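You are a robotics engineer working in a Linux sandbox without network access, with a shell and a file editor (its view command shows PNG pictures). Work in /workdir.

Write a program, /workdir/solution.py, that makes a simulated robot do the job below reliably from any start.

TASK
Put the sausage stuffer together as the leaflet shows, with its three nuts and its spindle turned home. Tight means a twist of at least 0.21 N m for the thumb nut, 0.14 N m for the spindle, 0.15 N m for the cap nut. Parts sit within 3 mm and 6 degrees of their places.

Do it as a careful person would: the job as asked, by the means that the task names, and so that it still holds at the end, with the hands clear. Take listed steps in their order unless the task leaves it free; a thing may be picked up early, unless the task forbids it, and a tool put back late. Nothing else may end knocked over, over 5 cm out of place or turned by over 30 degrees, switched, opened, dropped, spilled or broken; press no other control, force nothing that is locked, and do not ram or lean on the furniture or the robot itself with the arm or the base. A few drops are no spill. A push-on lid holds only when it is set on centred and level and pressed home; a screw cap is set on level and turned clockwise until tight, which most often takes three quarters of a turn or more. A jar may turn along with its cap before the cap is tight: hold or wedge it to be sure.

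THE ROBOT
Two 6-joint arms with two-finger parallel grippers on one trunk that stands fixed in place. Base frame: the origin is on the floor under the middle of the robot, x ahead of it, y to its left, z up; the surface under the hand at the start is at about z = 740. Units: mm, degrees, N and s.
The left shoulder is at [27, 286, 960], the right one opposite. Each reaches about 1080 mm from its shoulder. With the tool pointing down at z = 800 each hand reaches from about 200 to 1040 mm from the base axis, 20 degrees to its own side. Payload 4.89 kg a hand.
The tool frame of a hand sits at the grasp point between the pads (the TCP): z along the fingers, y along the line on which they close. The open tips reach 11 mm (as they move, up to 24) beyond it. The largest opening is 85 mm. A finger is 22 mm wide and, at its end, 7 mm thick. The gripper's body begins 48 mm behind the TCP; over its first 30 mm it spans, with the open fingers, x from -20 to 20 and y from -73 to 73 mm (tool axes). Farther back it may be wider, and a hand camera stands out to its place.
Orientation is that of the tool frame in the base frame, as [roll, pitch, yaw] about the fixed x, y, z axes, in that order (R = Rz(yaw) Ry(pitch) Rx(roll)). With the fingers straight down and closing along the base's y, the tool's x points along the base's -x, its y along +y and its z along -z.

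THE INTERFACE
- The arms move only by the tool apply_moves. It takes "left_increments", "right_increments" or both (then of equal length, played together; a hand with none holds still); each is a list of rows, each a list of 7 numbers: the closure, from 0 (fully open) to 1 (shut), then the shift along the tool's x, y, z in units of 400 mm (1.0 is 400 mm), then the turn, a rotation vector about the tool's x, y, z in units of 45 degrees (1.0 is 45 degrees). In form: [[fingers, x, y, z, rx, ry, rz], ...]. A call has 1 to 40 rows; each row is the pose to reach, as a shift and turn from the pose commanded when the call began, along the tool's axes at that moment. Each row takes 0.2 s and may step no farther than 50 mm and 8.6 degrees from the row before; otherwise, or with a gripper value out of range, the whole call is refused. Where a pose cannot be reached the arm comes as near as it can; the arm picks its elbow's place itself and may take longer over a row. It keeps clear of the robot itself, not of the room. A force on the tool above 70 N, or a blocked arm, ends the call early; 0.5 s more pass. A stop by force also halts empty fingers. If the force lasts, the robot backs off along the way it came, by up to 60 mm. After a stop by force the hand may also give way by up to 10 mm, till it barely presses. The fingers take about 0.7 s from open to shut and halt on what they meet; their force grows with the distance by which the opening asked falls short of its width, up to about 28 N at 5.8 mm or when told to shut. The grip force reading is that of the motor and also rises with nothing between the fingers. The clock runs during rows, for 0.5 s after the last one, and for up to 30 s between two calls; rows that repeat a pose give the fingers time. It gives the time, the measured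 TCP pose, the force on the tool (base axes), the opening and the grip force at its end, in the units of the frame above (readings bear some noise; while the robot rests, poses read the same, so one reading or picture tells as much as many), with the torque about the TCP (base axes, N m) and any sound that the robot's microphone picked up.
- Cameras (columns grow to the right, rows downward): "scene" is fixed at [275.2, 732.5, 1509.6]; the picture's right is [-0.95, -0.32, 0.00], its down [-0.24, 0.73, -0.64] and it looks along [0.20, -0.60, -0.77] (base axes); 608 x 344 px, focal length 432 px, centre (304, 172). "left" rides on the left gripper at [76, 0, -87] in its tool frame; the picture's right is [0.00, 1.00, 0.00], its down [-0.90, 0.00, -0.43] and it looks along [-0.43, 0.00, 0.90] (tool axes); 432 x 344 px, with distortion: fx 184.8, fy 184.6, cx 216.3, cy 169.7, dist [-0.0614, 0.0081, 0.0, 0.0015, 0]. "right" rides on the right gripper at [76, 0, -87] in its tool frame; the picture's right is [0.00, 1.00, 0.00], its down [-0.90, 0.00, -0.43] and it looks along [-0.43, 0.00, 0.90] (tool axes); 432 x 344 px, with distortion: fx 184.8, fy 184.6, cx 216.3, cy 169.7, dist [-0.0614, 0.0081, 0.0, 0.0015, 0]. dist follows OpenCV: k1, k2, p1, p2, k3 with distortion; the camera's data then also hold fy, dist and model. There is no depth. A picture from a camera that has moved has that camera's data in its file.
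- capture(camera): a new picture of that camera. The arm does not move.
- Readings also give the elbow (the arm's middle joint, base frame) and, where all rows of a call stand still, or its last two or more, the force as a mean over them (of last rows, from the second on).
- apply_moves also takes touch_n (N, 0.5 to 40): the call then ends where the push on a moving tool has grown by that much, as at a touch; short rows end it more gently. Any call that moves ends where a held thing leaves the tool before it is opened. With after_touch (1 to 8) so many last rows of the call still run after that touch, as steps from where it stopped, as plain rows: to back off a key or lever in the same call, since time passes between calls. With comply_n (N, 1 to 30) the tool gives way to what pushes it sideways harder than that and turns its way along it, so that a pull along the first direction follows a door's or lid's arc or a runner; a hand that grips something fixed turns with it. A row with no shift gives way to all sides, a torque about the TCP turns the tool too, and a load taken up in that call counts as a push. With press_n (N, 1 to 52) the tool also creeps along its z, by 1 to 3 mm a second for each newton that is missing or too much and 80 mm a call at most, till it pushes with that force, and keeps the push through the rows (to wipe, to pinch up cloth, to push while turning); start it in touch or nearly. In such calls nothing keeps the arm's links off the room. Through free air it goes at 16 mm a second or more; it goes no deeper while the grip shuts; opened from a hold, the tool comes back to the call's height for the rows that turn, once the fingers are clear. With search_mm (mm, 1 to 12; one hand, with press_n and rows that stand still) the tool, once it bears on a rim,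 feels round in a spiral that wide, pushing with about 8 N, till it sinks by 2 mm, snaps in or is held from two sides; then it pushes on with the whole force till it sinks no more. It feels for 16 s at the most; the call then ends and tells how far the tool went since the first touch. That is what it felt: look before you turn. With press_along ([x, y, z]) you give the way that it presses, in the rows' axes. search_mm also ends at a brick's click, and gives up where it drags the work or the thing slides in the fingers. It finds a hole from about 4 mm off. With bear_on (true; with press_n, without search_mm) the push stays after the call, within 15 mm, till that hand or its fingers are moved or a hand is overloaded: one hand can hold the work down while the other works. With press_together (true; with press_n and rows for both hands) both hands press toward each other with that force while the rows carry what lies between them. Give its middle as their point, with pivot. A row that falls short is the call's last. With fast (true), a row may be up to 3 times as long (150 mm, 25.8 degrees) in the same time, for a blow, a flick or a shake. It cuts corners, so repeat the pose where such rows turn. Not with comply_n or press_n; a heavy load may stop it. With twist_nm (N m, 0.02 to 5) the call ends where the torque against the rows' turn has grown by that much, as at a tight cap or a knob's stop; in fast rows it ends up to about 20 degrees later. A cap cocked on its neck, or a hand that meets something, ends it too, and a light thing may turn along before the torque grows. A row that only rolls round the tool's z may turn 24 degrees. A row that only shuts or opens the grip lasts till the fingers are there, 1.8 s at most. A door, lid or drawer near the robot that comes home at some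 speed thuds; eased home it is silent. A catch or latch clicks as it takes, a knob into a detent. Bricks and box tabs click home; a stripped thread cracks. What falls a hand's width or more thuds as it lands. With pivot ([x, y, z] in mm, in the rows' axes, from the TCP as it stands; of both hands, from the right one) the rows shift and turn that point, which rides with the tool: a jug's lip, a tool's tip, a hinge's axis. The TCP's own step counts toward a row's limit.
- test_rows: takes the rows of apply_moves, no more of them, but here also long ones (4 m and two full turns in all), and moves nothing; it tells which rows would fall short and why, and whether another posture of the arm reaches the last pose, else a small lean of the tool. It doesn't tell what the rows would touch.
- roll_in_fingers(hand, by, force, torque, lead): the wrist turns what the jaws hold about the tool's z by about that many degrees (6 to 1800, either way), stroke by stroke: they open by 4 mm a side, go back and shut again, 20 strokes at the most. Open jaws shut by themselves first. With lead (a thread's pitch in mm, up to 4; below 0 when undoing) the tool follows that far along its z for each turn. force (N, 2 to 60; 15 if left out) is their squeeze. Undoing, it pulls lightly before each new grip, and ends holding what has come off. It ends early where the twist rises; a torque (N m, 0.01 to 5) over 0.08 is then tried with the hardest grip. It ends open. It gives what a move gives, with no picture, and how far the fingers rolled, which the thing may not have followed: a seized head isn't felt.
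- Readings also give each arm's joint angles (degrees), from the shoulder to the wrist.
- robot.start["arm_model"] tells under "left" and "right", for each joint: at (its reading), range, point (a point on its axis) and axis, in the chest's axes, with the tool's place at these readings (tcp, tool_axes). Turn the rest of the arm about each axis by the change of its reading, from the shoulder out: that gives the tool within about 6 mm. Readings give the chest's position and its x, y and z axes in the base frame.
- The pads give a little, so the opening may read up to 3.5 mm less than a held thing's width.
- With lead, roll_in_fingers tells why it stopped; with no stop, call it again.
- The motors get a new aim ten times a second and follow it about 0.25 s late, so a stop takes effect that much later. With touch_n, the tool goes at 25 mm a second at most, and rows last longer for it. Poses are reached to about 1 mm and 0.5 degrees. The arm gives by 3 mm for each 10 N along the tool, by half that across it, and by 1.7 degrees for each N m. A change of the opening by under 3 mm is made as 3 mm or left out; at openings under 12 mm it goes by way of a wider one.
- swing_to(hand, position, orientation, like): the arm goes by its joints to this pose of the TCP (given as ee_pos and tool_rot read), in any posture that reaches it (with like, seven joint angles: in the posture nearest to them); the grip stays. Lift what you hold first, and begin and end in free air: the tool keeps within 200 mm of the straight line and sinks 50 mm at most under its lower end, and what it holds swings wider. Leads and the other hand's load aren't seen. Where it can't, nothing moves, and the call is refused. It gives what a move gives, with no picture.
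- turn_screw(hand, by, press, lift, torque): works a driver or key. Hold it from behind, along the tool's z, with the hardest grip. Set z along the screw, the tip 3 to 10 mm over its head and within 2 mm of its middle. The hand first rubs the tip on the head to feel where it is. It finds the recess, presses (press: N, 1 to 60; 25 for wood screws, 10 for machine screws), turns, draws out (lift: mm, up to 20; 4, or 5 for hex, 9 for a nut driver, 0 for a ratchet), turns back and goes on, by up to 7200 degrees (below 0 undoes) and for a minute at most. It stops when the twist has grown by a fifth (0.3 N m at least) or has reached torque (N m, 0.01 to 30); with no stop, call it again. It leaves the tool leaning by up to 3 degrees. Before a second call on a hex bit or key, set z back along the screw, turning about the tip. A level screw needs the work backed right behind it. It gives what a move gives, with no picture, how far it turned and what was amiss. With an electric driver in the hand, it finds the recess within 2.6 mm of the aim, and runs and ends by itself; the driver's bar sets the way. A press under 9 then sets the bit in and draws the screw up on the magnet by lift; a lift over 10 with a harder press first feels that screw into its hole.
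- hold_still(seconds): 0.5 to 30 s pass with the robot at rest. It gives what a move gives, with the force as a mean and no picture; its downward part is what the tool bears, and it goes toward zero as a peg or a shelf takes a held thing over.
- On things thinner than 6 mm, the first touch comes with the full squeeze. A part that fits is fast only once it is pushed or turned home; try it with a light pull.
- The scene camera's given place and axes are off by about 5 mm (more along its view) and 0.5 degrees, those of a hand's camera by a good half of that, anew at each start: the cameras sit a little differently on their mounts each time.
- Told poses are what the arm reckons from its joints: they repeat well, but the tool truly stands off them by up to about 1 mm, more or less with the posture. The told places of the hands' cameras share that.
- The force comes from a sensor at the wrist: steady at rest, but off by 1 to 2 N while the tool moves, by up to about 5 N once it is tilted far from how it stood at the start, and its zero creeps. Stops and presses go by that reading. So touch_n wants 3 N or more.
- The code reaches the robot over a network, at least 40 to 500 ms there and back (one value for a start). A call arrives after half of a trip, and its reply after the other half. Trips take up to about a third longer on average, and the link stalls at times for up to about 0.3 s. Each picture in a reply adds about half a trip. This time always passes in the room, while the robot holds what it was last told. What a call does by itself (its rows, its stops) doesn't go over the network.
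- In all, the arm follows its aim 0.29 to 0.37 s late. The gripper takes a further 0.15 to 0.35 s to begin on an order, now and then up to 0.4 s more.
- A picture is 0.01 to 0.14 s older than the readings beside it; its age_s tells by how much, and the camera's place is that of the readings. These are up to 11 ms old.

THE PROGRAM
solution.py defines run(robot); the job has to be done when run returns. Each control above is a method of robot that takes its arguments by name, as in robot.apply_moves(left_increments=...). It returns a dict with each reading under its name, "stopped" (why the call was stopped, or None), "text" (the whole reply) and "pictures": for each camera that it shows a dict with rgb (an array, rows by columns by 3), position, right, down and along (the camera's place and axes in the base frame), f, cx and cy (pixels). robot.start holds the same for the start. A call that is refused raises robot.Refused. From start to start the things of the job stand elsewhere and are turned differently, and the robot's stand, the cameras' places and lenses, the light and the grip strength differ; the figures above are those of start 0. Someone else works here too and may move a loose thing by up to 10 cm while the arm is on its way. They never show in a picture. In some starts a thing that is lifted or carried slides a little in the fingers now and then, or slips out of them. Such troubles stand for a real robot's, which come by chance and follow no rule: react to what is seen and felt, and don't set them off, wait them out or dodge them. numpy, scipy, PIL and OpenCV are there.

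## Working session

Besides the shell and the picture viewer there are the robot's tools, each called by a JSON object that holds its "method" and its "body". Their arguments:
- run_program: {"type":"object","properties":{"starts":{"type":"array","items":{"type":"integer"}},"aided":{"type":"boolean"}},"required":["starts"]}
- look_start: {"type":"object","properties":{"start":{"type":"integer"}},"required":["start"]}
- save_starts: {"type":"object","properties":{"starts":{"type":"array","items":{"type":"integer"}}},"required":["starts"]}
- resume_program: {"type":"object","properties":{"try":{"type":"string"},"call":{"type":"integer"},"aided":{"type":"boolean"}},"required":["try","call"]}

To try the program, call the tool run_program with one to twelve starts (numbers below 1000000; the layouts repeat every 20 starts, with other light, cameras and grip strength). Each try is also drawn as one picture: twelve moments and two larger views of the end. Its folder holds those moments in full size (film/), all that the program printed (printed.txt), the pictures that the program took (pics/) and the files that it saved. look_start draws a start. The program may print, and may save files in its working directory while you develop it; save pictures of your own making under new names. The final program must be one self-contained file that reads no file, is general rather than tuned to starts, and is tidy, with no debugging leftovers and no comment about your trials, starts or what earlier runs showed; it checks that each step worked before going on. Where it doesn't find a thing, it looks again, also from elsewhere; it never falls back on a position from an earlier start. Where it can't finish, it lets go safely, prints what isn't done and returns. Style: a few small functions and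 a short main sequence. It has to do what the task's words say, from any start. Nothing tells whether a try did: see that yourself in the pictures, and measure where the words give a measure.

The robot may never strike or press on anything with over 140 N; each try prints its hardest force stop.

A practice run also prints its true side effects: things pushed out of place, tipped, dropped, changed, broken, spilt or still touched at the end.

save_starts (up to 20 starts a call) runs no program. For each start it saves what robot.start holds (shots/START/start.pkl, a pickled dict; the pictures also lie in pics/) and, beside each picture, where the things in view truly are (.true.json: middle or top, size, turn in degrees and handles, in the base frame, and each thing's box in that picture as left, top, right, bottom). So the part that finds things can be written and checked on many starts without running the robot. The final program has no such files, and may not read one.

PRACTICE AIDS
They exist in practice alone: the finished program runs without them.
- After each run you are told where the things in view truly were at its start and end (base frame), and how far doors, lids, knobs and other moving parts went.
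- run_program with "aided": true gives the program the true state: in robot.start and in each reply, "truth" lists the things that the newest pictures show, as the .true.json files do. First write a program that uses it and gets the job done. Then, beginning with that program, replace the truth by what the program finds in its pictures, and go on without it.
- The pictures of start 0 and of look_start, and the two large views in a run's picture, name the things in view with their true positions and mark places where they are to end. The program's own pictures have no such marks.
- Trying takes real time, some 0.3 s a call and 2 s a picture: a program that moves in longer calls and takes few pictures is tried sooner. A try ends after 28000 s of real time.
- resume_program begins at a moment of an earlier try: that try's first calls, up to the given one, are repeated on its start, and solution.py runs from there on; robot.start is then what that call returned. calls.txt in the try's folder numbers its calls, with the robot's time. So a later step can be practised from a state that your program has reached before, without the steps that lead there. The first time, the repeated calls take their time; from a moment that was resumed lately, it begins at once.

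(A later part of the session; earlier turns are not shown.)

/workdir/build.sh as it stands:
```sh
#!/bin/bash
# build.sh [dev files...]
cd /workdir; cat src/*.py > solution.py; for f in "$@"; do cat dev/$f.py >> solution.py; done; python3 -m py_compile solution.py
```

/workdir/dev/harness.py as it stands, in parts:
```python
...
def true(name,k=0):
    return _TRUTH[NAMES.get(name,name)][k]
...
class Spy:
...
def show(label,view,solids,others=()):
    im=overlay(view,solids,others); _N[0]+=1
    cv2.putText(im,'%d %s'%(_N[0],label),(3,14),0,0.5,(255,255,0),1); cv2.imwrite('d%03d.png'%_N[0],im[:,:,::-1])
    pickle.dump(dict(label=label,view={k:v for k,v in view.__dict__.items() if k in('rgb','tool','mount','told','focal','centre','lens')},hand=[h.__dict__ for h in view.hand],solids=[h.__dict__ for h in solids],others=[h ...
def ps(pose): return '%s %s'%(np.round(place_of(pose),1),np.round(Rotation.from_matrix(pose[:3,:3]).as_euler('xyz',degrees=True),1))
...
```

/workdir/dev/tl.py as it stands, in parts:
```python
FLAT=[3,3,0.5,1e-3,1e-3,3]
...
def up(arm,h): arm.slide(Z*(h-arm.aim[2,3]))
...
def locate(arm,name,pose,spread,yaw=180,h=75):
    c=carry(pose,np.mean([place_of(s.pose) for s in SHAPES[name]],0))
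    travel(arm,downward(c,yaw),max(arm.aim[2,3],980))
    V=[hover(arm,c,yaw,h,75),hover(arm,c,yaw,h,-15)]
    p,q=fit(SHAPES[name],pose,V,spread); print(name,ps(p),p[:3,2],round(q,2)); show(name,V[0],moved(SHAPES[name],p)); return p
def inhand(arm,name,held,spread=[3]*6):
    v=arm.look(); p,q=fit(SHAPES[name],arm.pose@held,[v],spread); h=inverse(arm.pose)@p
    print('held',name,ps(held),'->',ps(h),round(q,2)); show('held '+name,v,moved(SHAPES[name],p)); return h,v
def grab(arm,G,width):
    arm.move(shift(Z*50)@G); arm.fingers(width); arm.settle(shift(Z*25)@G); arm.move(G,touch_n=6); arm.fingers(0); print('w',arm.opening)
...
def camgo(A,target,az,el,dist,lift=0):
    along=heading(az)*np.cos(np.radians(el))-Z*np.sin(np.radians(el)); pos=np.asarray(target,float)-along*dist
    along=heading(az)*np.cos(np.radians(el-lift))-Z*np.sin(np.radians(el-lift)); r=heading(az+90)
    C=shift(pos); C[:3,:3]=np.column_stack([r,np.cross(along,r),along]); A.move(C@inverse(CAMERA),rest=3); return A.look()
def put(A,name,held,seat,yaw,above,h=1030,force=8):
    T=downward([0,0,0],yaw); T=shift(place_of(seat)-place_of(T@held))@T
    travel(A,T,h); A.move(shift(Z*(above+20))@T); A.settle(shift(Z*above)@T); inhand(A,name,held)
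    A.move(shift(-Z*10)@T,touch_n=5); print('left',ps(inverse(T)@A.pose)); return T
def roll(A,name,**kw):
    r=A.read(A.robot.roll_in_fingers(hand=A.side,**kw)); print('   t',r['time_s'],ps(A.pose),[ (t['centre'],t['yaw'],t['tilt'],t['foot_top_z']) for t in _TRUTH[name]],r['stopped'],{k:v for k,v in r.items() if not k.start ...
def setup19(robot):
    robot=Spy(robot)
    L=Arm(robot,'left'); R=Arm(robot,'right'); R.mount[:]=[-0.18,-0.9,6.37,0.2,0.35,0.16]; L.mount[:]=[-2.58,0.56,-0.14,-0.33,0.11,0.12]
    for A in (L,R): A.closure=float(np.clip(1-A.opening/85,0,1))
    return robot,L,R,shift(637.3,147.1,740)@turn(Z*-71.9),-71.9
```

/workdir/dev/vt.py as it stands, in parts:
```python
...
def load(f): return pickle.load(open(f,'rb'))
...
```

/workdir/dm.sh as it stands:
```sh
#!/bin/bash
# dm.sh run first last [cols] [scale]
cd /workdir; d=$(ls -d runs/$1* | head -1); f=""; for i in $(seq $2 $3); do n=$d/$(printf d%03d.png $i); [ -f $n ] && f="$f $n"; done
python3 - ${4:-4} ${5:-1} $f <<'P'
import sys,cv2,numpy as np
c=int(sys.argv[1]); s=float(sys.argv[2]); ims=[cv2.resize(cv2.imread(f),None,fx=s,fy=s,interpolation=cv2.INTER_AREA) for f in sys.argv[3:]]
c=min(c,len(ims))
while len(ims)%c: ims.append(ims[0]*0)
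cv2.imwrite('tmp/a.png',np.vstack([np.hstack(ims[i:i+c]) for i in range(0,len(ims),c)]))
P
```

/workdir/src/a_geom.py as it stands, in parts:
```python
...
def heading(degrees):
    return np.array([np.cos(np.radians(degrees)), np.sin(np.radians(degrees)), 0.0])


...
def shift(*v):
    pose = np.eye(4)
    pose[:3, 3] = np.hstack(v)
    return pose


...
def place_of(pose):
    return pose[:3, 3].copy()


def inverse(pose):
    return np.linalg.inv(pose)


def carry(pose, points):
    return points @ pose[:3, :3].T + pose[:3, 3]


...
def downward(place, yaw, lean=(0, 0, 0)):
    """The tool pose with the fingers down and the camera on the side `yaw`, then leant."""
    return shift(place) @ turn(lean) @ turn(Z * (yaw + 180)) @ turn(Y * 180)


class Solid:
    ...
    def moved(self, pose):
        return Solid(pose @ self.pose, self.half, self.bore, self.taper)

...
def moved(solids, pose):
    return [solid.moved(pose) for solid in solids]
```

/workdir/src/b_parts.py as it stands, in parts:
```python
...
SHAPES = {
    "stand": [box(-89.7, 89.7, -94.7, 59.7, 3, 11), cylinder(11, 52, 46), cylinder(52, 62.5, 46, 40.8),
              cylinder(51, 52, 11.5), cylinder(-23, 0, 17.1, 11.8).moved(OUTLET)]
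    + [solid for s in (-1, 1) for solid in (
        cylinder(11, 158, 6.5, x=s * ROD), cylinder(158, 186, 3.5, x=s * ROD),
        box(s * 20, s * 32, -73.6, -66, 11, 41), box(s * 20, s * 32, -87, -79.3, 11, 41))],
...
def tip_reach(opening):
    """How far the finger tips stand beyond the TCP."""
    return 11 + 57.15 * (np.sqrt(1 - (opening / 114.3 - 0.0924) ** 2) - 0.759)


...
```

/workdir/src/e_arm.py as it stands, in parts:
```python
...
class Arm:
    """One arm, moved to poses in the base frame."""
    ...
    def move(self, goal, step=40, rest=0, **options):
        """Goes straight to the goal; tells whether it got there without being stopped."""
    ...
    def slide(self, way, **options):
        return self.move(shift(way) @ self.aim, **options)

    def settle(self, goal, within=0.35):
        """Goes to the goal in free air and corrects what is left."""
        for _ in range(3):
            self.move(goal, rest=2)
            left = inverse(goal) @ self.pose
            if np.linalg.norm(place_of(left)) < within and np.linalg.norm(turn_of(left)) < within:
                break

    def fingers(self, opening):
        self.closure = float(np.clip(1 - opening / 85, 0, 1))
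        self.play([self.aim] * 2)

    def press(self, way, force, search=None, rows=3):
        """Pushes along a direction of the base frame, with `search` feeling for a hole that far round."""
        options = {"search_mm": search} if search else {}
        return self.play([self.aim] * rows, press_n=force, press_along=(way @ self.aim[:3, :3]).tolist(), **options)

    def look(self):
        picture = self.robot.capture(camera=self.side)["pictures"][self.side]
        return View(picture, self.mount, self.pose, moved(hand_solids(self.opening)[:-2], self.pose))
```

{"method": "resume_program", "body": {"try": "012_start19", "call": 249, "aided": true}}

```text
start 19: the program ran to its end; ended at 654 s after 33 calls; force stops 0; side effects: none; picture: runs/013_start19/film.png
truly, at the start (base frame, mm): stuffer stand middle [622.0, 142.0, 833.0], turned -72.0 degrees; sealing ring middle [495.0, 499.0, 754.0], turned -90.0 degrees; filled barrel middle [672.0, 496.0, 786.0], turned -125.0 degrees; piston middle [482.0, -79.0, 763.0], turned -95.0 degrees; barrel cover middle [671.0, -97.0, 755.0], turned -95.0 degrees; yoke middle [607.0, -252.0, 752.0], turned -5.0 degrees; hand grip middle [575.0, -83.0, 752.0], turned -95.0 degrees; stuffing tube middle [635.0, 376.0, 764.0], turned -90.0 degrees; locking clip middle [496.0, 374.0, 773.0], turned -90.0 degrees; thumb nut middle [464.0, -173.0, 750.0], turned -95.0 degrees; thumb nut middle [451.0, -231.0, 750.0], turned -143.0 degrees; spindle middle [570.0, -162.0, 793.0], turned -95.0 degrees; cap nut middle [619.0, -167.0, 752.0], turned -6.0 degrees; salt shaker middle [850.0, -620.0, 898.0], turned -90.0 degrees; spindle tray middle [570.0, -157.0, 753.0], turned -95.0 degrees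; sausage stuffer leaflet middle [873.0, 178.0, 873.0], turned -90.0 degrees
truly, at the end (base frame, mm): stuffer stand middle [622.0, 142.0, 833.0], turned -72.0 degrees; filled barrel middle [638.0, 147.0, 839.0], turned -148.0 degrees; barrel cover middle [638.0, 147.0, 887.0], turned -77.0 degrees; yoke middle [638.0, 147.0, 906.0], turned -72.0 degrees; hand grip middle [575.0, -83.0, 752.0], turned -95.0 degrees; stuffing tube middle [547.0, 117.0, 771.0], turned -71.0 degrees; locking clip middle [565.0, 123.0, 783.0], turned -72.0 degrees; thumb nut middle [618.0, 210.0, 922.0], turned 113.0 degrees; spindle middle [570.0, -162.0, 793.0], turned -95.0 degrees; cap nut middle [619.0, -167.0, 752.0], turned -6.0 degrees; sausage stuffer leaflet middle [873.0, 178.0, 873.0], turned -90.0 degrees; barrel tray middle [581.0, 440.0, 752.0], turned -90.0 degrees; spindle tray middle [570.0, -157.0, 753.0], turned -95.0 degrees
.1 179.8] -> [ 0.  -0.2 27. ] [179.8  -0.1 179.8] 0.65
CALL 19
held thumb nut [ 0.  -0.2 27. ] [179.8  -0.1 179.8] -> [-1.  -0.1 29.1] [-179.6   -1.   179.8] 0.8
  #27 apply_moves right {'touch_n': 5} p=[617.3, 209.9, 947.9] f=[-0.5, -0.3, 1.0] t=[-0.01, -0.1, -0.02] w=29.7 :: stopped in row 1 (right hand): the force on the tool changed by as much as was asked; the commanded pose now lies on the row's line, as far along as the tool got
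left [-0.5 -0.1 -6.9] [-0.3 -0.1  0.2]
CALL 27
  #28 apply_moves right {'press_n': 4, 'press_along': [0.0, -0.01, 1.0]} p=[617.2, 209.9, 947.9] f=[1.3, -2.5, 4.6] t=[-0.04, -0.06, -0.02] w=29.7 :: 
left [-0.4 -0.1 -6.9] [-0.2 -0.2  0.3]
held thumb nut [ 0.  -0.2 27. ] [179.8  -0.1 179.8] -> [-0.7  0.  28.8] [-179.3   -1.4  179.8] 0.84
[{'name': 'thumb nut', 'centre': [659.0, 84.0, 922.0], 'size': [30.0, 30.0, 13.0], 'yaw': -41.0, 'tilt': 0, 'foot_top_z': [916.0, 929.0]}, {'name': 'thumb nut', 'centre': [618.0, 210.0, 928.0], 'size': [30.0, 30.0, 13.0], 'yaw': -143.0, 'tilt': 0, 'foot_top_z': [922.0, 935.0]}]
CALL 29
  #30 roll_in_fingers right {'hand': 'right', 'by': 1800, 'lead': 1.25, 'torque': 0.3} p=[617.0, 210.2, 944.8] f=[-0.8, -0.6, 0.6] t=[0.09, -0.1, -0.01] w=44.6 :: fingers rolled: 1010.0 | strokes: 7
   t 588.9 [617.  210.2 944.8] [179.9   0.8  69.4] [([659.0, 84.0, 922.0], -41.0, 0, [916.0, 929.0]), ([618.0, 210.0, 925.0], -71.0, 0, [918.0, 931.0])] None {'stopped': None, 'time_s': 588.9, 'fingers rolled': 1010.0, 'strokes': 7}
[{'name': 'thumb nut', 'centre': [659.0, 84.0, 922.0], 'size': [30.0, 30.0, 13.0], 'yaw': -41.0, 'tilt': 0, 'foot_top_z': [916.0, 929.0]}, {'name': 'thumb nut', 'centre': [618.0, 210.0, 925.0], 'size': [30.0, 30.0, 13.0], 'yaw': -71.0, 'tilt': 0, 'foot_top_z': [918.0, 931.0]}]
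CALL 31
  #32 roll_in_fingers right {'hand': 'right', 'by': 1800, 'lead': 1.25, 'torque': 0.3} p=[617.4, 209.9, 943.1] f=[-0.4, 0.0, 0.9] t=[-0.01, -0.06, 0.0] w=44.6 :: fingers rolled: 900.0 | strokes: 6
   t 653.6 [617.4 209.9 943.1] [-179.     1.1   69.5] [([659.0, 84.0, 922.0], -41.0, 0, [916.0, 929.0]), ([618.0, 210.0, 922.0], 113.0, 0, [915.0, 928.0])] None {'stopped': None, 'time_s': 653.6, 'fingers rolled': 900.0, 'strokes': 6}
[{'name': 'thumb nut', 'centre': [659.0, 84.0, 922.0], 'size': [30.0, 30.0, 13.0], 'yaw': -41.0, 'tilt': 0, 'foot_top_z': [916.0, 929.0]}, {'name': 'thumb nut', 'centre': [618.0, 210.0, 922.0], 'size': [30.0, 30.0, 13.0], 'yaw': 113.0, 'tilt': 0, 'foot_top_z': [915.0, 928.0]}]
CALL 33
```

```bash
cd /workdir; cat runs/013_start19/printed.txt | cut -c1-700
```

```text
  #1 roll_in_fingers right {'hand': 'right', 'by': 1800, 'lead': 1.25, 'torque': 0.3} p=[658.2, 84.1, 943.1] f=[-0.2, -0.5, 0.5] t=[0.06, -0.03, 0.01] w=44.6 :: fingers rolled: 1020.0 | strokes: 7
   t 488.1 [658.2  84.1 943.1] [-179.5    0.    58.9] [([659.0, 84.0, 922.0], -41.0, 0, [916.0, 929.0]), ([451.0, -231.0, 750.0], -143.0, 0, [744.0, 757.0])] None {'stopped': None, 'time_s': 488.1, 'fingers rolled': 1020.0, 'strokes': 7}
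[{'name': 'thumb nut', 'centre': [659.0, 84.0, 922.0], 'size': [30.0, 30.0, 13.0], 'yaw': -41.0, 'tilt': 0, 'foot_top_z': [916.0, 929.0]}, {'name': 'thumb nut', 'centre': [451.0, -231.0, 750.0], 'size': [30.0, 30.0, 13.0], 'yaw': -143.0, 'tilt': 0, 'foot_top_z': [744.0, 757.0]}]
CALL 2
thumb nut [ 450.2 -230.8  743.6] [0. 0. 0.] [0. 0. 1.] 0.62
  #16 apply_moves right {'touch_n': 6} p=[450.0, -230.8, 770.6] f=[-0.9, -0.8, 0.6] t=[0.12, -0.09, 0.02] w=45.9 :: 
w 29.7
[-1.2 -1.   0.1]
held thumb nut [-0.1 -0.1 27. ] [179.8  -0.1 179.8] -> [ 0.  -0.2 27. ] [179.8  -0.1 179.8] 0.65
CALL 19
held thumb nut [ 0.  -0.2 27. ] [179.8  -0.1 179.8] -> [-1.  -0.1 29.1] [-179.6   -1.   179.8] 0.8
  #27 apply_moves right {'touch_n': 5} p=[617.3, 209.9, 947.9] f=[-0.5, -0.3, 1.0] t=[-0.01, -0.1, -0.02] w=29.7 :: stopped in row 1 (right hand): the force on the tool changed by as much as was asked; the commanded pose now lies on the row's line, as far along as the tool got
left [-0.5 -0.1 -6.9] [-0.3 -0.1  0.2]
CALL 27
  #28 apply_moves right {'press_n': 4, 'press_along': [0.0, -0.01, 1.0]} p=[617.2, 209.9, 947.9] f=[1.3, -2.5, 4.6] t=[-0.04, -0.06, -0.02] w=29.7 :: 
left [-0.4 -0.1 -6.9] [-0.2 -0.2  0.3]
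held thumb nut [ 0.  -0.2 27. ] [179.8  -0.1 179.8] -> [-0.7  0.  28.8] [-179.3   -1.4  179.8] 0.84
[{'name': 'thumb nut', 'centre': [659.0, 84.0, 922.0], 'size': [30.0, 30.0, 13.0], 'yaw': -41.0, 'tilt': 0, 'foot_top_z': [916.0, 929.0]}, {'name': 'thumb nut', 'centre': [618.0, 210.0, 928.0], 'size': [30.0, 30.0, 13.0], 'yaw': -143.0, 'tilt': 0, 'foot_top_z': [922.0, 935.0]}]
CALL 29
  #30 roll_in_fingers right {'hand': 'right', 'by': 1800, 'lead': 1.25, 'torque': 0.3} p=[617.0, 210.2, 944.8] f=[-0.8, -0.6, 0.6] t=[0.09, -0.1, -0.01] w=44.6 :: fingers rolled: 1010.0 | strokes: 7
   t 588.9 [617.  210.2 944.8] [179.9   0.8  69.4] [([659.0, 84.0, 922.0], -41.0, 0, [916.0, 929.0]), ([618.0, 210.0, 925.0], -71.0, 0, [918.0, 931.0])] None {'stopped': None, 'time_s': 588.9, 'fingers rolled': 1010.0, 'strokes': 7}
[{'name': 'thumb nut', 'centre': [659.0, 84.0, 922.0], 'size': [30.0, 30.0, 13.0], 'yaw': -41.0, 'tilt': 0, 'foot_top_z': [916.0, 929.0]}, {'name': 'thumb nut', 'centre': [618.0, 210.0, 925.0], 'size': [30.0, 30.0, 13.0], 'yaw': -71.0, 'tilt': 0, 'foot_top_z': [918.0, 931.0]}]
CALL 31
  #32 roll_in_fingers right {'hand': 'right', 'by': 1800, 'lead': 1.25, 'torque': 0.3} p=[617.4, 209.9, 943.1] f=[-0.4, 0.0, 0.9] t=[-0.01, -0.06, 0.0] w=44.6 :: fingers rolled: 900.0 | strokes: 6
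   t 653.6 [617.4 209.9 943.1] [-179.     1.1   69.5] [([659.0, 84.0, 922.0], -41.0, 0, [916.0, 929.0]), ([618.0, 210.0, 922.0], 113.0, 0, [915.0, 928.0])] None {'stopped': None, 'time_s': 653.6, 'fingers rolled': 900.0, 'strokes': 6}
[{'name': 'thumb nut', 'centre': [659.0, 84.0, 922.0], 'size': [30.0, 30.0, 13.0], 'yaw': -41.0, 'tilt': 0, 'foot_top_z': [916.0, 929.0]}, {'name': 'thumb nut', 'centre': [618.0, 210.0, 922.0], 'size': [30.0, 30.0, 13.0], 'yaw': 113.0, 'tilt': 0, 'foot_top_z': [915.0, 928.0]}]
CALL 33
```

```bash
cd /workdir && cat > dev/t4.py <<'E'
def home(R,name,at,lead,torque,n=6):
    for _ in range(n):
        R.look(); t=min(_TRUTH[name],key=lambda t:np.linalg.norm(np.array(t['centre'][:2])-at[:2])); print('  truth',t['centre'],t['yaw'],t['tilt'],t['foot_top_z'])
        r=roll(R,name,by=1800,lead=lead,torque=torque); R.closure=1-R.opening/85; print('CALL',R.robot.n)
        if r['stopped'] or len([k for k in r if not k.startswith(('left','right','chest','truth','pic','text'))])>4: break
    R.look(); print(_TRUTH[name])
def run(robot):
    robot,L,R,stand,sy=setup19(robot)
    P=lambda *a: shift(*a)
    a=carry(stand,X*-66); home(R,'thumb nut',a,1.25,0.3,2)
    R.slide(Z*40); a=carry(stand,X*66); R.move(downward(a+Z*245,180)); R.settle(downward(a+Z*(176+3+tip_reach(29)),180))
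    home(R,'thumb nut',a,1.25,0.3,2)
    R.slide(Z*50); R.fingers(85); up(R,1020)
    sp=locate(R,'spindle',P(570,-162,744),[3,3,.5,3,3,.001],h=110)
    grab(R,sp@downward([0,0,58+tip_reach(28)],180),44); held=inverse(R.pose)@sp; R.slide(Z*80,rest=2); print(R.force); held,v=inhand(R,'spindle',held,[1,1,.01,2,2,.01])
    print('CALL',robot.n)
    T=put(R,'spindle',held,stand@shift(0,0,170),180,10,h=1100)
    R.press(-Z,4); print('left',ps(inverse(T)@R.pose))
    inhand(R,'spindle',held); print(_TRUTH['spindle'])
    print('CALL',robot.n)
    z0=true('spindle')['foot_top_z'][0]
    r=roll(R,'spindle',by=720,lead=2.5,torque=0.2); R.look(); print(_TRUTH['spindle']); R.closure=1-R.opening/85
    lead=float(np.clip((z0-true('spindle')['foot_top_z'][0])/2,1,4)); print('lead',lead)
    home(R,'spindle',place_of(stand),lead,0.2)
    R.slide(Z*50); v=R.look(); show('after',v,moved(SHAPES['spindle'],stand@shift(0,0,true('spindle')['foot_top_z'][0]-740)))
    R.fingers(85); up(R,1100)
    hg=locate(R,'hand grip',P(575,-83,744),FLAT)
    v=camgo(R,place_of(hg)+Z*8,0,50,140); show('hg',v,moved(SHAPES['hand grip'],hg))
    R.move(downward(place_of(hg)+Z*150,180))
    grab(R,downward(place_of(hg)+Z*(2+tip_reach(75)),180),85); held=inverse(R.pose)@hg; R.slide(Z*80,rest=2); print(R.force); held,v=inhand(R,'hand grip',held,[1,1,.01,2,2,.01])
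    top=true('spindle')['foot_top_z'][1]-740
    T=put(R,'hand grip',held,stand@shift(0,0,top-26),180,32,h=1100)
    if np.linalg.norm(place_of(inverse(T)@R.pose))>5: R.press(-Z,6,3); print('left',ps(inverse(T)@R.pose))
    R.press(-Z,6); print('left',ps(inverse(T)@R.pose))
    R.fingers(85); R.slide(Z*70,rest=2); v=R.look(); print(true('hand grip'),true('spindle')); show('after',v,moved(SHAPES['hand grip'],stand@shift(0,0,true('hand grip')['foot_top_z'][0]-740)))
    print('CALL',robot.n)
    up(R,1100)
    cap=locate(R,'cap nut',P(619,-167,744),FLAT,h=60)
    grab(R,downward(place_of(cap)+Z*(4+tip_reach(27)),180),43); held=inverse(R.pose)@cap; R.slide(Z*60,rest=2); held,v=inhand(R,'cap nut',held,[1,1,.01,.01,.01,.01])
    T=put(R,'cap nut',held,stand@shift(0,0,top-10),180,15,h=1100)
    R.press(-Z,4); print('left',ps(inverse(T)@R.pose)); inhand(R,'cap nut',held); print('CALL',robot.n)
    home(R,'cap nut',place_of(stand),1.25,0.21,4); print(true('spindle'),true('hand grip'))
    R.slide(Z*60)
    R.move(downward([*(place_of(stand)-heading(sy+90)*100)[:2],1080],sy-90))
    v=camgo(R,place_of(stand)+Z*210,sy+90,15,170); show('end',v,moved(SHAPES['spindle'],stand@shift(0,0,true('spindle')['foot_top_z'][0]-740)))
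E
./build.sh harness tl t4
```

```text
(no output)
```

{"method": "resume_program", "body": {"try": "013_start19", "call": 282, "aided": true}}

```text
start 19: the program ran to its end; ended at 1188 s after 115 calls; force stops 0; side effects: none; picture: runs/014_start19/film.png
truly, at the start (base frame, mm): stuffer stand middle [622.0, 142.0, 833.0], turned -72.0 degrees; sealing ring middle [495.0, 499.0, 754.0], turned -90.0 degrees; filled barrel middle [672.0, 496.0, 786.0], turned -125.0 degrees; piston middle [482.0, -79.0, 763.0], turned -95.0 degrees; barrel cover middle [671.0, -97.0, 755.0], turned -95.0 degrees; yoke middle [607.0, -252.0, 752.0], turned -5.0 degrees; hand grip middle [575.0, -83.0, 752.0], turned -95.0 degrees; stuffing tube middle [635.0, 376.0, 764.0], turned -90.0 degrees; locking clip middle [496.0, 374.0, 773.0], turned -90.0 degrees; thumb nut middle [464.0, -173.0, 750.0], turned -95.0 degrees; thumb nut middle [451.0, -231.0, 750.0], turned -143.0 degrees; spindle middle [570.0, -162.0, 793.0], turned -95.0 degrees; cap nut middle [619.0, -167.0, 752.0], turned -6.0 degrees; salt shaker middle [850.0, -620.0, 898.0], turned -90.0 degrees; spindle tray middle [570.0, -157.0, 753.0], turned -95.0 degrees; sausage stuffer leaflet middle [873.0, 178.0, 873.0], turned -90.0 degrees
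truly, at the end (base frame, mm): stuffer stand middle [621.0, 142.0, 833.0], turned -72.0 degrees; filled barrel middle [638.0, 147.0, 839.0], turned -148.0 degrees; barrel cover middle [638.0, 147.0, 887.0], turned -77.0 degrees; yoke middle [638.0, 147.0, 906.0], turned -72.0 degrees; hand grip middle [638.0, 146.0, 971.0], turned -97.0 degrees; stuffing tube middle [547.0, 117.0, 771.0], turned -71.0 degrees; locking clip middle [565.0, 123.0, 783.0], turned -72.0 degrees; thumb nut middle [658.0, 84.0, 921.0], turned -110.0 degrees; thumb nut middle [618.0, 210.0, 921.0], turned -156.0 degrees; spindle middle [638.0, 147.0, 940.0], turned -88.0 degrees; cap nut middle [638.0, 147.0, 988.0], turned -22.0 degrees; sausage stuffer leaflet middle [873.0, 178.0, 873.0], turned -90.0 degrees; barrel tray middle [581.0, 440.0, 752.0], turned -90.0 degrees; spindle tray middle [570.0, -157.0, 753.0], turned -95.0 degrees
p=[636.5, 146.7, 1013.9] f=[-0.9, 0.1, 1.2] t=[-0.05, -0.16, 0.0] w=26.4 :: stopped in row 1 (right hand): the force on the tool changed by as much as was asked; the commanded pose now lies on the row's line, as far along as the tool got
left [-0.4 -0.3 -7.3] [ 0.  0. -0.]
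  #103 apply_moves right {'press_n': 4, 'press_along': [0.0, 0.0, 1.0]} p=[636.5, 146.7, 1013.8] f=[-1.1, 0.0, 4.6] t=[-0.04, -0.13, -0.01] w=26.4 :: 
left [-0.4 -0.3 -7.2] [ 0.  -0.1 -0. ]
held cap nut [-1.2  0.1 27.6] [180.    0.3 180. ] -> [-2.1  0.1 29.4] [-179.9   -2.7  180. ] 0.83
CALL 104
  truth [638.0, 147.0, 995.0] -12.0 0 [987.0, 1004.0]
  #106 roll_in_fingers right {'hand': 'right', 'by': 1800, 'lead': 1.25, 'torque': 0.21} p=[637.5, 146.6, 1011.8] f=[-0.3, 0.3, 0.0] t=[-0.02, -0.03, 0.02] w=39.3 :: fingers rolled: 1020.0 | strokes: 7
   t 1080.7 [ 637.5  146.6 1011.8] [179.5   0.6  60.1] [([638.0, 147.0, 992.0], 48.0, 0, [983.0, 1000.0])] None {'stopped': None, 'time_s': 1080.7, 'fingers rolled': 1020.0, 'strokes': 7}
CALL 106
  truth [638.0, 147.0, 992.0] 48.0 0 [983.0, 1000.0]
  #108 roll_in_fingers right {'hand': 'right', 'by': 1800, 'lead': 1.25, 'torque': 0.21} p=[637.7, 146.7, 1008.9] f=[-1.6, 0.4, 1.0] t=[-0.05, -0.23, -0.02] w=39.3 :: fingers rolled: 900.0 | strokes: 6
   t 1146.6 [ 637.7  146.7 1008.9] [179.8   0.6  60.4] [([638.0, 147.0, 989.0], -134.0, 0, [980.0, 997.0])] None {'stopped': None, 'time_s': 1146.6, 'fingers rolled': 900.0, 'strokes': 6}
CALL 108
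  truth [638.0, 147.0, 989.0] -134.0 0 [980.0, 997.0]
  #110 roll_in_fingers right {'hand': 'right', 'by': 1800, 'lead': 1.25, 'torque': 0.21} p=[637.7, 147.2, 1008.6] f=[-1.2, 0.9, 0.8] t=[-0.11, -0.15, 0.0] w=39.3 :: fingers rolled: 227.0 | strokes: 4 | stopped: the twist at the wrist rose to the torque asked for
   t 1182.5 [ 637.7  147.2 1008.6] [-178.8   -0.1 -127.5] [([638.0, 147.0, 988.0], -22.0, 0, [979.0, 996.0])] the twist at the wrist rose to the torque asked for {'stopped': 'the twist at the wrist rose to the torque asked for', 'time_s': 1182.5, 'fingers rolled': 227.0, 'strokes': 4}
CALL 110
[{'name': 'cap nut', 'centre': [638.0, 147.0, 988.0], 'size': [27.0, 27.0, 17.0], 'yaw': -22.0, 'tilt': 0, 'foot_top_z': [979.0, 996.0]}]
{'name': 'spindle', 'centre': [638.0, 147.0, 940.0], 'size': [28.0, 28.0, 98.0], 'yaw': -88.0, 'tilt': 0, 'foot_top_z': [891.0, 989.0]} {'name': 'hand grip', 'centre': [638.0, 146.0, 971.0], 'size': [76.0, 76.0, 16.0], 'yaw': -97.0, 'tilt': 0, 'foot_top_z': [963.0, 979.0]}
```

```bash
cd /workdir; cat runs/014_start19/printed.txt | cut -c1-600
```

```text
  truth [618.0, 210.0, 922.0] 113.0 0 [915.0, 928.0]
  #2 roll_in_fingers right {'hand': 'right', 'by': 1800, 'lead': 1.25, 'torque': 0.3} p=[617.7, 210.1, 942.1] f=[-0.6, -0.2, 0.5] t=[0.04, -0.05, 0.0] w=44.6 :: fingers rolled: 253.0 | strokes: 4 | stopped: the twist at the wrist rose to the torque asked for
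   t 690.2 [617.7 210.1 942.1] [-180.    -1.2 -141.7] [([659.0, 84.0, 922.0], -41.0, 0, [916.0, 929.0]), ([618.0, 210.0, 921.0], -156.0, 0, [914.0, 927.0])] the twist at the wrist rose to the torque asked for {'stopped': 'the twist at the wrist rose to the torque asked for', 'time_s': 690.2, 'fingers rolled': 253.0, 'strokes': 4}
CALL 2
[{'name': 'thumb nut', 'centre': [659.0, 84.0, 922.0], 'size': [30.0, 30.0, 13.0], 'yaw': -41.0, 'tilt': 0, 'foot_top_z': [916.0, 929.0]}, {'name': 'thumb nut', 'centre': [618.0, 210.0, 921.0], 'size': [30.0, 30.0, 13.0], 'yaw': -156.0, 'tilt': 0, 'foot_top_z': [914.0, 927.0]}]
  truth [659.0, 84.0, 922.0] -41.0 0 [916.0, 929.0]
  #10 roll_in_fingers right {'hand': 'right', 'by': 1800, 'lead': 1.25, 'torque': 0.3} p=[658.1, 84.6, 941.5] f=[-1.1, -0.5, 0.7] t=[0.07, -0.14, 0.01] w=44.6 :: fingers rolled: 424.0 | strokes: 5 | stopped: the twist at the wrist rose to the torque asked for
   t 736.6 [658.1  84.6 941.5] [-179.6   -0.1  172.8] [([659.0, 84.0, 921.0], -110.0, 0, [914.0, 927.0]), ([618.0, 210.0, 921.0], -156.0, 0, [914.0, 927.0])] the twist at the wrist rose to the torque asked for {'stopped': 'the twist at the wrist rose to the torque asked for', 'time_s': 736.6, 'fingers rolled': 424.0, 'strokes': 5}
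CALL 10
[{'name': 'thumb nut', 'centre': [659.0, 84.0, 921.0], 'size': [30.0, 30.0, 13.0], 'yaw': -110.0, 'tilt': 0, 'foot_top_z': [914.0, 927.0]}, {'name': 'thumb nut', 'centre': [618.0, 210.0, 921.0], 'size': [30.0, 30.0, 13.0], 'yaw': -156.0, 'tilt': 0, 'foot_top_z': [914.0, 927.0]}]
spindle [ 568.8 -162.   743.8] [-0.2  0.2 -0. ] [0. 0. 1.] 0.67
  #26 apply_moves right {'touch_n': 6} p=[568.5, -161.5, 825.7] f=[-0.5, -0.2, 0.9] t=[0.03, -0.06, 0.02] w=44.6 :: 
w 27.7
[-1.  -0.4 -0.7]
held spindle [-0.4 -0.6 82.1] [ 179.8   -0.1 -180. ] -> [-1.3 -0.5 82. ] [ 179.5    0.7 -180. ] 0.63
CALL 29
held spindle [-1.3 -0.5 82. ] [ 179.5    0.7 -180. ] -> [-1.9 -0.4 84.2] [ 179.8   -1.2 -180. ] 0.64
  #37 apply_moves right {'touch_n': 5} p=[636.7, 146.9, 983.2] f=[0.9, -1.5, 0.4] t=[-0.08, -0.15, 0.0] w=27.7 :: stopped in row 1 (right hand): the force on the tool changed by as much as was asked; the commanded pose now lies on the row's line, as far along as the tool got
left [-0.7 -0.7  8.8] [ 0.3  0.1 -0. ]
  #38 apply_moves right {'press_n': 4, 'press_along': [-0.0, 0.01, 1.0]} p=[636.7, 146.9, 983.2] f=[0.9, -1.7, 2.2] t=[-0.12, -0.13, 0.0] w=27.7 :: 
left [-0.7 -0.7  8.8] [ 0.3  0.1 -0. ]
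held spindle [-1.3 -0.5 82. ] [ 179.5    0.7 -180. ] -> [-6.5 -0.9 83.4] [179.5   2.8 180. ] 0.57
[{'name': 'spindle', 'centre': [638.0, 147.0, 951.0], 'size': [28.0, 28.0, 98.0], 'yaw': -95.0, 'tilt': 0, 'foot_top_z': [902.0, 1000.0]}]
CALL 39
  #40 roll_in_fingers right {'hand': 'right', 'by': 720, 'lead': 2.5, 'torque': 0.2} p=[637.9, 146.7, 980.3] f=[-0.7, 0.6, 1.6] t=[-0.07, -0.09, 0.0] w=41.6 :: fingers rolled: 720.0 | strokes: 6
   t 826.6 [637.9 146.7 980.3] [179.5   0.7 180. ] [([638.0, 147.0, 947.0], -95.0, 0, [898.0, 997.0])] None {'stopped': None, 'time_s': 826.6, 'fingers rolled': 720.0, 'strokes': 6}
[{'name': 'spindle', 'centre': [638.0, 147.0, 947.0], 'size': [28.0, 28.0, 98.0], 'yaw': -95.0, 'tilt': 0, 'foot_top_z': [898.0, 997.0]}]
lead 2.0
  truth [638.0, 147.0, 947.0] -95.0 0 [898.0, 997.0]
  #43 roll_in_fingers right {'hand': 'right', 'by': 1800, 'lead': 2.0, 'torque': 0.2} p=[637.6, 146.6, 976.0] f=[-0.8, 0.4, 1.1] t=[-0.05, -0.1, 0.01] w=41.6 :: fingers rolled: 1020.0 | strokes: 7
   t 893.4 [637.6 146.6 976. ] [179.7  -0.6  60.4] [([638.0, 147.0, 942.0], -35.0, 0, [893.0, 991.0])] None {'stopped': None, 'time_s': 893.4, 'fingers rolled': 1020.0, 'strokes': 7}
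CALL 43
  truth [638.0, 147.0, 942.0] -35.0 0 [893.0, 991.0]
  #45 roll_in_fingers right {'hand': 'right', 'by': 1800, 'lead': 2.0, 'torque': 0.2} p=[637.9, 146.7, 975.3] f=[-2.0, -0.1, 1.6] t=[0.02, -0.27, -0.02] w=41.2 :: fingers rolled: 407.0 | strokes: 5 | stopped: the twist at the wrist rose to the torque asked for
   t 940.4 [637.9 146.7 975.3] [ 179.8    1.3 -119.6] [([638.0, 147.0, 940.0], -86.0, 0, [891.0, 989.0])] the twist at the wrist rose to the torque asked for {'stopped': 'the twist at the wrist rose to the torque asked for', 'time_s': 940.4, 'fingers rolled': 407.0, 'strokes': 5}
CALL 45
[{'name': 'spindle', 'centre': [638.0, 147.0, 940.0], 'size': [28.0, 28.0, 98.0], 'yaw': -86.0, 'tilt': 0, 'foot_top_z': [891.0, 989.0]}]
hand grip [573.7 -82.8 743.3] [0. 0. 0.] [0. 0. 1.] 0.49
  #63 apply_moves right {'touch_n': 6} p=[573.6, -83.0, 759.8] f=[-1.0, 0.0, 1.2] t=[0.01, -0.15, 0.02] w=85.1 :: 
w 75.6
[-1.3  1.2 -0.1]
held hand grip [-0.   0.1 16.9] [180.   0. 180.] -> [-0.   0.4 16.9] [179.2   1.1 180. ] 0.44
held hand grip [-0.   0.4 16.9] [179.2   1.1 180. ] -> [ 0.9  0.3 16.2] [179.8   0.4 180. ] 0.48
  #74 apply_moves right {'touch_n': 5} p=[637.5, 146.6, 979.4] f=[-1.1, 0.7, 1.1] t=[-0.06, -0.17, 0.02] w=75.6 :: stopped in row 2 (right hand): the force on the tool changed by as much as was asked; the commanded pose now lies on the row's line, as far along as the tool got
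left [-0.2 -0.1  0.5] [-0.  0. -0.]
  #75 apply_moves right {'press_n': 6, 'press_along': [0.0, -0.0, 1.0]} p=[637.4, 146.6, 979.4] f=[-1.7, 0.5, 5.0] t=[-0.11, -0.17, 0.02] w=75.6 :: 
left [-0.1 -0.1  0.5] [-0.  0. -0.]
{'name': 'hand grip', 'centre': [638.0, 146.0, 971.0], 'size': [76.0, 76.0, 16.0], 'yaw': -95.0, 'tilt': 0, 'foot_top_z': [963.0, 979.0]} {'name': 'spindle', 'centre': [638.0, 147.0, 940.0], 'size': [28.0, 28.0, 98.0], 'yaw': -86.0, 'tilt': 0, 'foot_top_z': [891.0, 989.0]}
CALL 78
cap nut [ 617.8 -166.4  743.7] [0. 0. 0.] [0. 0. 1.] 0.73
  #91 apply_moves right {'touch_n': 6} p=[617.7, -166.1, 771.5] f=[-1.1, 0.5, 1.2] t=[-0.07, -0.13, -0.01] w=43.6 :: 
w 26.7
held cap nut [-0.3 -0.2 27.7] [180.    0.3 180. ] -> [-1.2  0.1 27.6] [180.    0.3 180. ] 0.62
held cap nut [-1.2  0.1 27.6] [180.    0.3 180. ] -> [-1.3  0.2 29.4] [-179.8   -1.2  180. ] 0.81
  #102 apply_moves right {'touch_n': 5} p=[636.5, 146.7, 1013.9] f=[-0.9, 0.1, 1.2] t=[-0.05, -0.16, 0.0] w=26.4 :: stopped in row 1 (right hand): the force on the tool changed by as much as was asked; the commanded pose now lies on the row's line, as far along as the tool got
left [-0.4 -0.3 -7.3] [ 0.  0. -0.]
  #103 apply_moves right {'press_n': 4, 'press_along': [0.0, 0.0, 1.0]} p=[636.5, 146.7, 1013.8] f=[-1.1, 0.0, 4.6] t=[-0.04, -0.13, -0.01] w=26.4 :: 
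left [-0.4 -0.3 -7.2] [ 0.  -0.1 -0. ]
held cap nut [-1.2  0.1 27.6] [180.    0.3 180. ] -> [-2.1  0.1 29.4] [-179.9   -2.7  180. ] 0.83
CALL 104
  truth [638.0, 147.0, 995.0] -12.0 0 [987.0, 1004.0]
  #106 roll_in_fingers right {'hand': 'right', 'by': 1800, 'lead': 1.25, 'torque': 0.21} p=[637.5, 146.6, 1011.8] f=[-0.3, 0.3, 0.0] t=[-0.02, -0.03, 0.02] w=39.3 :: fingers rolled: 1020.0 | strokes: 7
   t 1080.7 [ 637.5  146.6 1011.8] [179.5   0.6  60.1] [([638.0, 147.0, 992.0], 48.0, 0, [983.0, 1000.0])] None {'stopped': None, 'time_s': 1080.7, 'fingers rolled': 1020.0, 'strokes': 7}
CALL 106
  truth [638.0, 147.0, 992.0] 48.0 0 [983.0, 1000.0]
  #108 roll_in_fingers right {'hand': 'right', 'by': 1800, 'lead': 1.25, 'torque': 0.21} p=[637.7, 146.7, 1008.9] f=[-1.6, 0.4, 1.0] t=[-0.05, -0.23, -0.02] w=39.3 :: fingers rolled: 900.0 | strokes: 6
   t 1146.6 [ 637.7  146.7 1008.9] [179.8   0.6  60.4] [([638.0, 147.0, 989.0], -134.0, 0, [980.0, 997.0])] None {'stopped': None, 'time_s': 1146.6, 'fingers rolled': 900.0, 'strokes': 6}
CALL 108
  truth [638.0, 147.0, 989.0] -134.0 0 [980.0, 997.0]
  #110 roll_in_fingers right {'hand': 'right', 'by': 1800, 'lead': 1.25, 'torque': 0.21} p=[637.7, 147.2, 1008.6] f=[-1.2, 0.9, 0.8] t=[-0.11, -0.15, 0.0] w=39.3 :: fingers rolled: 227.0 | strokes: 4 | stopped: the twist at the wrist rose to the torque asked for
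   t 1182.5 [ 637.7  147.2 1008.6] [-178.8   -0.1 -127.5] [([638.0, 147.0, 988.0], -22.0, 0, [979.0, 996.0])] the twist at the wrist rose to the torque asked for {'stopped': 'the twist at the wrist rose to the torque asked for', 'time_s': 1182.5, 'fingers rolled': 227.0, 'strokes': 4}
CALL 110
[{'name': 'cap nut', 'centre': [638.0, 147.0, 988.0], 'size': [27.0, 27.0, 17.0], 'yaw': -22.0, 'tilt': 0, 'foot_top_z': [979.0, 996.0]}]
{'name': 'spindle', 'centre': [638.0, 147.0, 940.0], 'size': [28.0, 28.0, 98.0], 'yaw': -88.0, 'tilt': 0, 'foot_top_z': [891.0, 989.0]} {'name': 'hand grip', 'centre': [638.0, 146.0, 971.0], 'size': [76.0, 76.0, 16.0], 'yaw': -97.0, 'tilt': 0, 'foot_top_z': [963.0, 979.0]}
```

```bash
cd /workdir && ./dm.sh 014 1 20 5 .9
```

```text
(no output)
```

View /workdir/tmp/a.png

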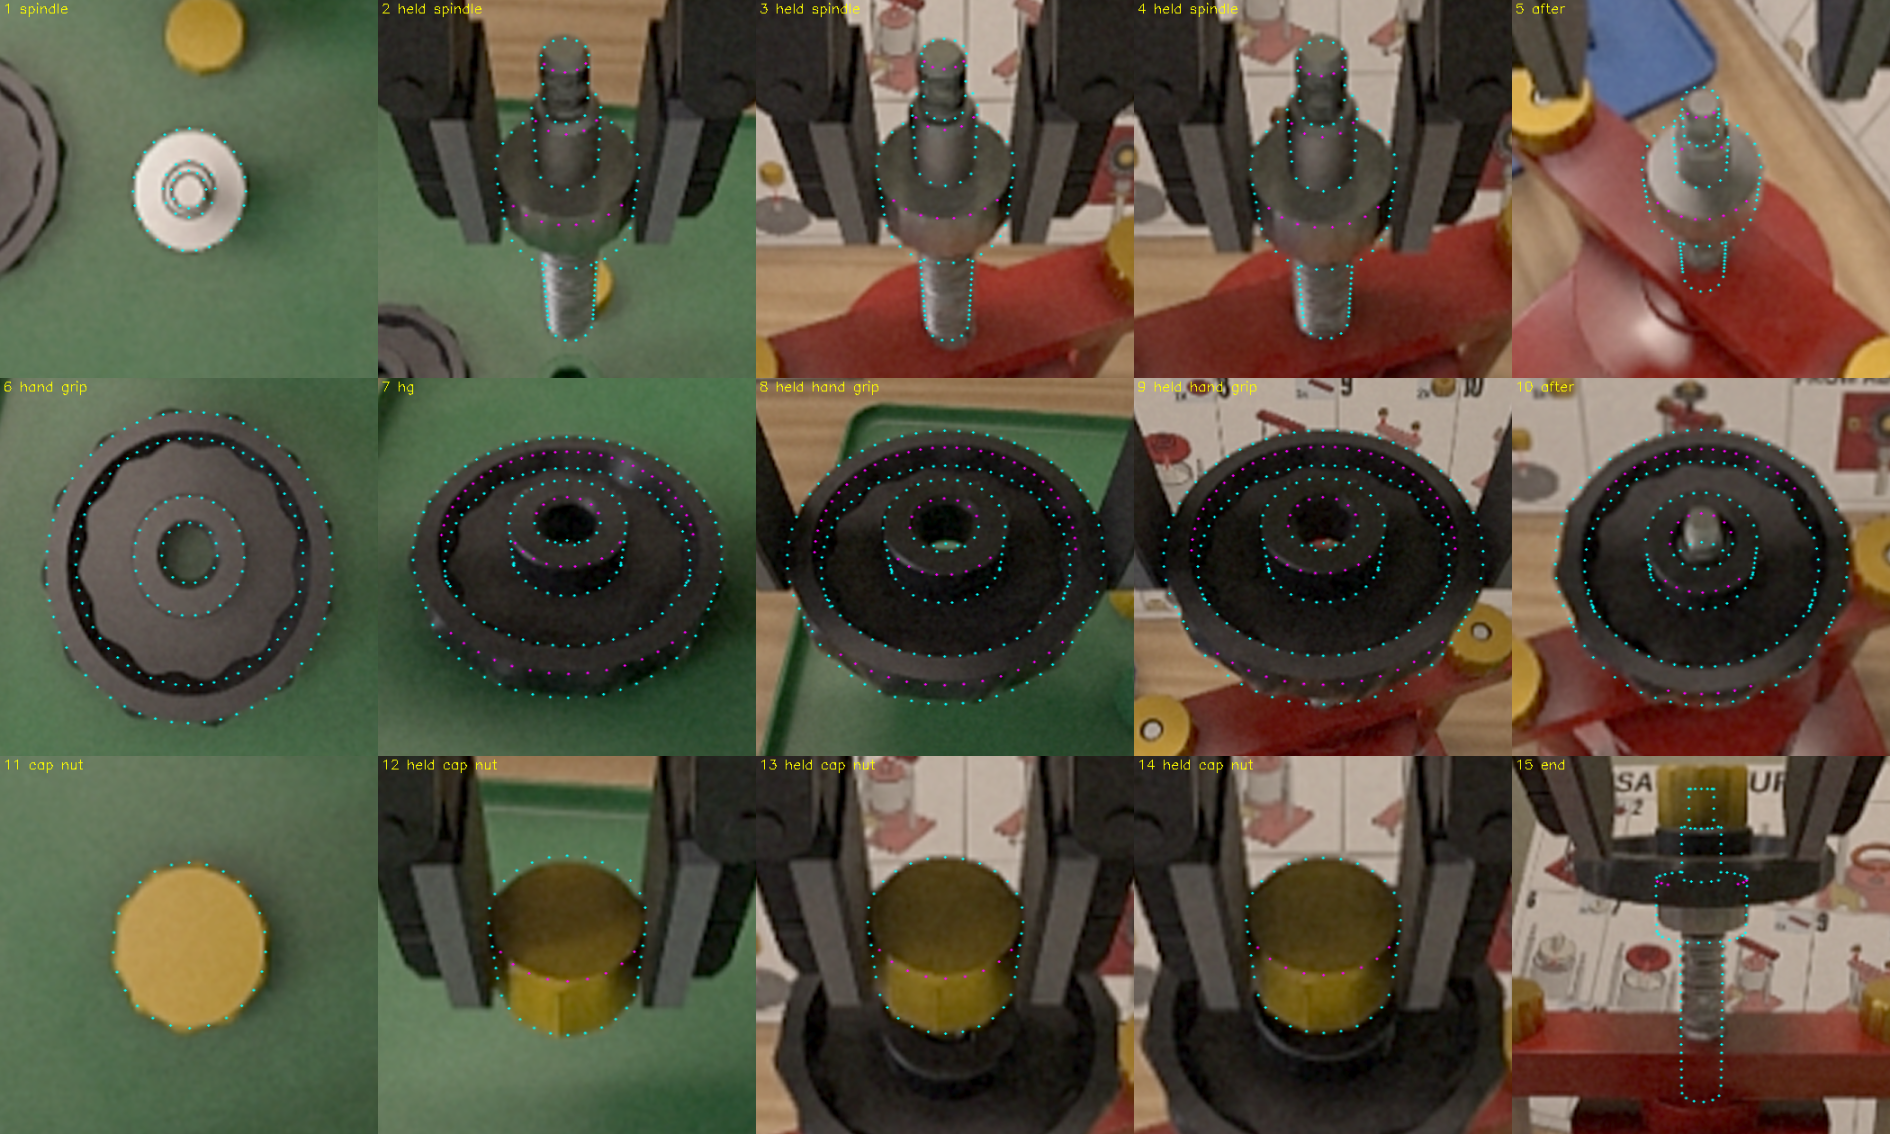

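```bash
cd /workdir && python3 - <<'P'
import pickle,numpy as np,json,glob
np.set_printoptions(precision=0,suppress=True)
for s in range(20):
    d=pickle.load(open(f'shots/{s}/start.pkl','rb'))
    T={}
    for f in glob.glob(f'shots/{s}/pics/*.true.json'):
        j=json.load(open(f)); j=j if isinstance(j,list) else j.get('things',j)
        for t in j: T[t['name']]=t
    g=lambda n:(np.array(T[n]['centre'][:2]),T[n]['yaw']) if n in T else None
    print(s,np.array(d['left_ee_pos']),np.array(d['left_tool_rot']),np.array(d['right_ee_pos']),np.array(d['right_tool_rot']),'stand',g('stuffer stand'),'leaf',g('sausage stuffer leaflet'),d['chest position'])
    print('    others',[(n,t['centre']) for n,t in T.items() if not any(k in n for k in('stuff','ring','barrel','piston','yoke','grip','clip','nut','spindle'))])
P
```

```text
0 [ 536.  165. 1049.] [-180.    0. -180.] [ 675. -441. 1023.] [-180.    0.  180.] stand (array([567., 108.]), -19.0) leaf None [-0.1, -0.1, 960.0]
    others [('salt shaker', [850.0, -670.0, 898.0])]
1 [ 537.  307. 1012.] [ 180.    0. -180.] [ 539. -156. 1047.] [180.   0. 180.] stand (array([502., 184.]), -73.0) leaf (array([814., 174.]), -93.0) [0.0, 0.0, 959.8]
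    others []
2 [ 560.   31. 1030.] [ 180.    0. -180.] [ 559. -505. 1059.] [ 180.    0. -180.] stand (array([436.,  59.]), 24.0) leaf (array([723.,   6.]), -86.0) [0.0, 0.1, 960.0]
    others [('salt shaker', [700.0, -720.0, 898.0])]
3 [ 524.  307. 1032.] [-180.    0. -180.] [ 643. -186. 1026.] [180.   0. 180.] stand (array([604., 190.]), -82.0) leaf (array([866., 215.]), -92.0) [-0.1, -0.1, 960.0]
    others []
4 [ 567.  179. 1055.] [-180.    0. -180.] [ 498. -258. 1032.] [-180.    0.  180.] stand (array([463., 136.]), 21.0) leaf (array([722., 179.]), -93.0) [0.0, 0.1, 960.0]
    others []
5 [ 545.  129. 1007.] [-180.    0. -180.] [ 556. -368. 1068.] [-180.    0. -180.] stand (array([580.,  97.]), 26.0) leaf (array([856., 117.]), -89.0) [-0.2, -0.1, 960.0]
    others []
6 [ 670.  350. 1047.] [ 180.    0. -180.] [ 526. -194. 1058.] [180.   0. 180.] stand (array([471., 237.]), -105.0) leaf (array([765., 279.]), -92.0) [0.0, -0.1, 959.9]
    others []
7 [ 554.   82. 1085.] [-180.    0.  180.] [ 565. -513. 1021.] [180.   0. 180.] stand (array([523.,  38.]), 37.0) leaf (array([821.,  81.]), -93.0) [0.1, -0.2, 960.1]
    others []
8 [ 586.  253. 1103.] [180.   0. 180.] [ 615. -282. 1072.] [-180.   -0.  180.] stand (array([428., 214.]), -176.0) leaf (array([723., 144.]), -89.0) [-0.0, -0.1, 959.9]
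    others []
9 [ 610.  289. 1001.] [-180.    0.  180.] [ 546. -301. 1024.] [-180.    0.  180.] stand (array([555., 135.]), -77.0) leaf (array([823., 191.]), -92.0) [-0.1, 0.2, 960.0]
    others []
10 [ 571.  238. 1012.] [-180.    0. -180.] [ 633. -338. 1066.] [180.   0. 180.] stand (array([508., 122.]), -100.0) leaf (array([815., 130.]), -90.0) [0.0, -0.0, 960.1]
    others [('salt shaker', [800.0, -620.0, 898.0])]
11 [ 552.   99. 1030.] [ 180.    0. -180.] [ 634. -394. 1006.] [-180.    0.  180.] stand (array([516.,  94.]), -81.0) leaf (array([823., 202.]), -91.0) [0.1, 0.0, 960.0]
    others [('salt shaker', [800.0, -670.0, 898.0])]
12 [ 557.   63. 1028.] [ 180.   -0. -180.] [ 696. -402. 1032.] [-180.    0.  180.] stand (array([467.,  80.]), -97.0) leaf (array([723., 114.]), -91.0) [0.1, 0.0, 960.1]
    others [('salt shaker', [700.0, -670.0, 898.0]), ('shaker tray', [790.0, -740.0, 874.0])]
13 [ 634.  118. 1002.] [180.   0. 180.] [ 520. -354. 1012.] [180.  -0. 180.] stand (array([589.,  36.]), -23.0) leaf (array([871., 133.]), -86.0) [-0.1, -0.0, 960.0]
    others []
14 [ 582.  346. 1105.] [180.  -0. 180.] [ 598. -240. 1107.] [ 180.    0. -180.] stand (array([442., 193.]), 88.0) leaf (array([718., 128.]), -92.0) [-0.0, -0.1, 960.1]
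    others []
15 [ 555.   76. 1074.] [180.   0. 180.] [ 548. -390. 1074.] [-180.    0. -180.] stand (array([458.,  89.]), -21.0) leaf (array([710., 192.]), -88.0) [0.2, -0.1, 960.1]
    others [('salt shaker', [700.0, -670.0, 898.0])]
16 [ 615.  409. 1066.] [-180.    0. -180.] [ 558.  -53. 1049.] [ 180.    0. -180.] stand (array([461., 256.]), -73.0) leaf (array([723., 339.]), -95.0) [0.1, -0.1, 960.1]
    others []
17 [ 536.  164. 1069.] [-180.    0.  180.] [ 575. -256. 1025.] [ 180.    0. -180.] stand (array([415., 132.]), -31.0) leaf (array([766., 203.]), -90.0) [-0.1, 0.1, 960.1]
    others []
18 [ 528.  186. 1104.] [180.  -0. 180.] [ 705. -349. 1022.] [-180.    0. -180.] stand (array([621., 127.]), 74.0) leaf None [-0.0, -0.0, 959.9]
    others [('salt shaker', [850.0, -620.0, 898.0])]
19 [ 533.  172. 1062.] [-180.    0.  180.] [ 632. -386. 1053.] [-180.   -0. -180.] stand (array([622., 142.]), -72.0) leaf (array([873., 178.]), -90.0) [0.1, -0.1, 960.0]
    others [('salt shaker', [850.0, -620.0, 898.0])]
```

```bash
cd /workdir && cat > dev/t5.py <<'E'
def run(robot):
    robot=Spy(robot)
    L=Arm(robot,'left'); R=Arm(robot,'right'); out=[]
    def snap(A,x,y,z=1030,yaw=180):
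        A.move(downward([x,y,z],yaw),rest=3); pic=robot.capture(camera=A.side)['pictures'][A.side]
        out.append(dict(side=A.side,pic=pic,pose=A.pose,w=A.opening))
    R.move(downward([420,-260,1050],180))
    for x,y in ((420,280),(560,280),(560,500),(420,500)): snap(L,x,y)
    for x,y in ((420,-220),(560,-220),(560,0),(420,0)): snap(R,x,y)
    pickle.dump((out,_TRUTH),open('survey.pkl','wb'))
E
./build.sh harness t5
```

```text
(no output)
```

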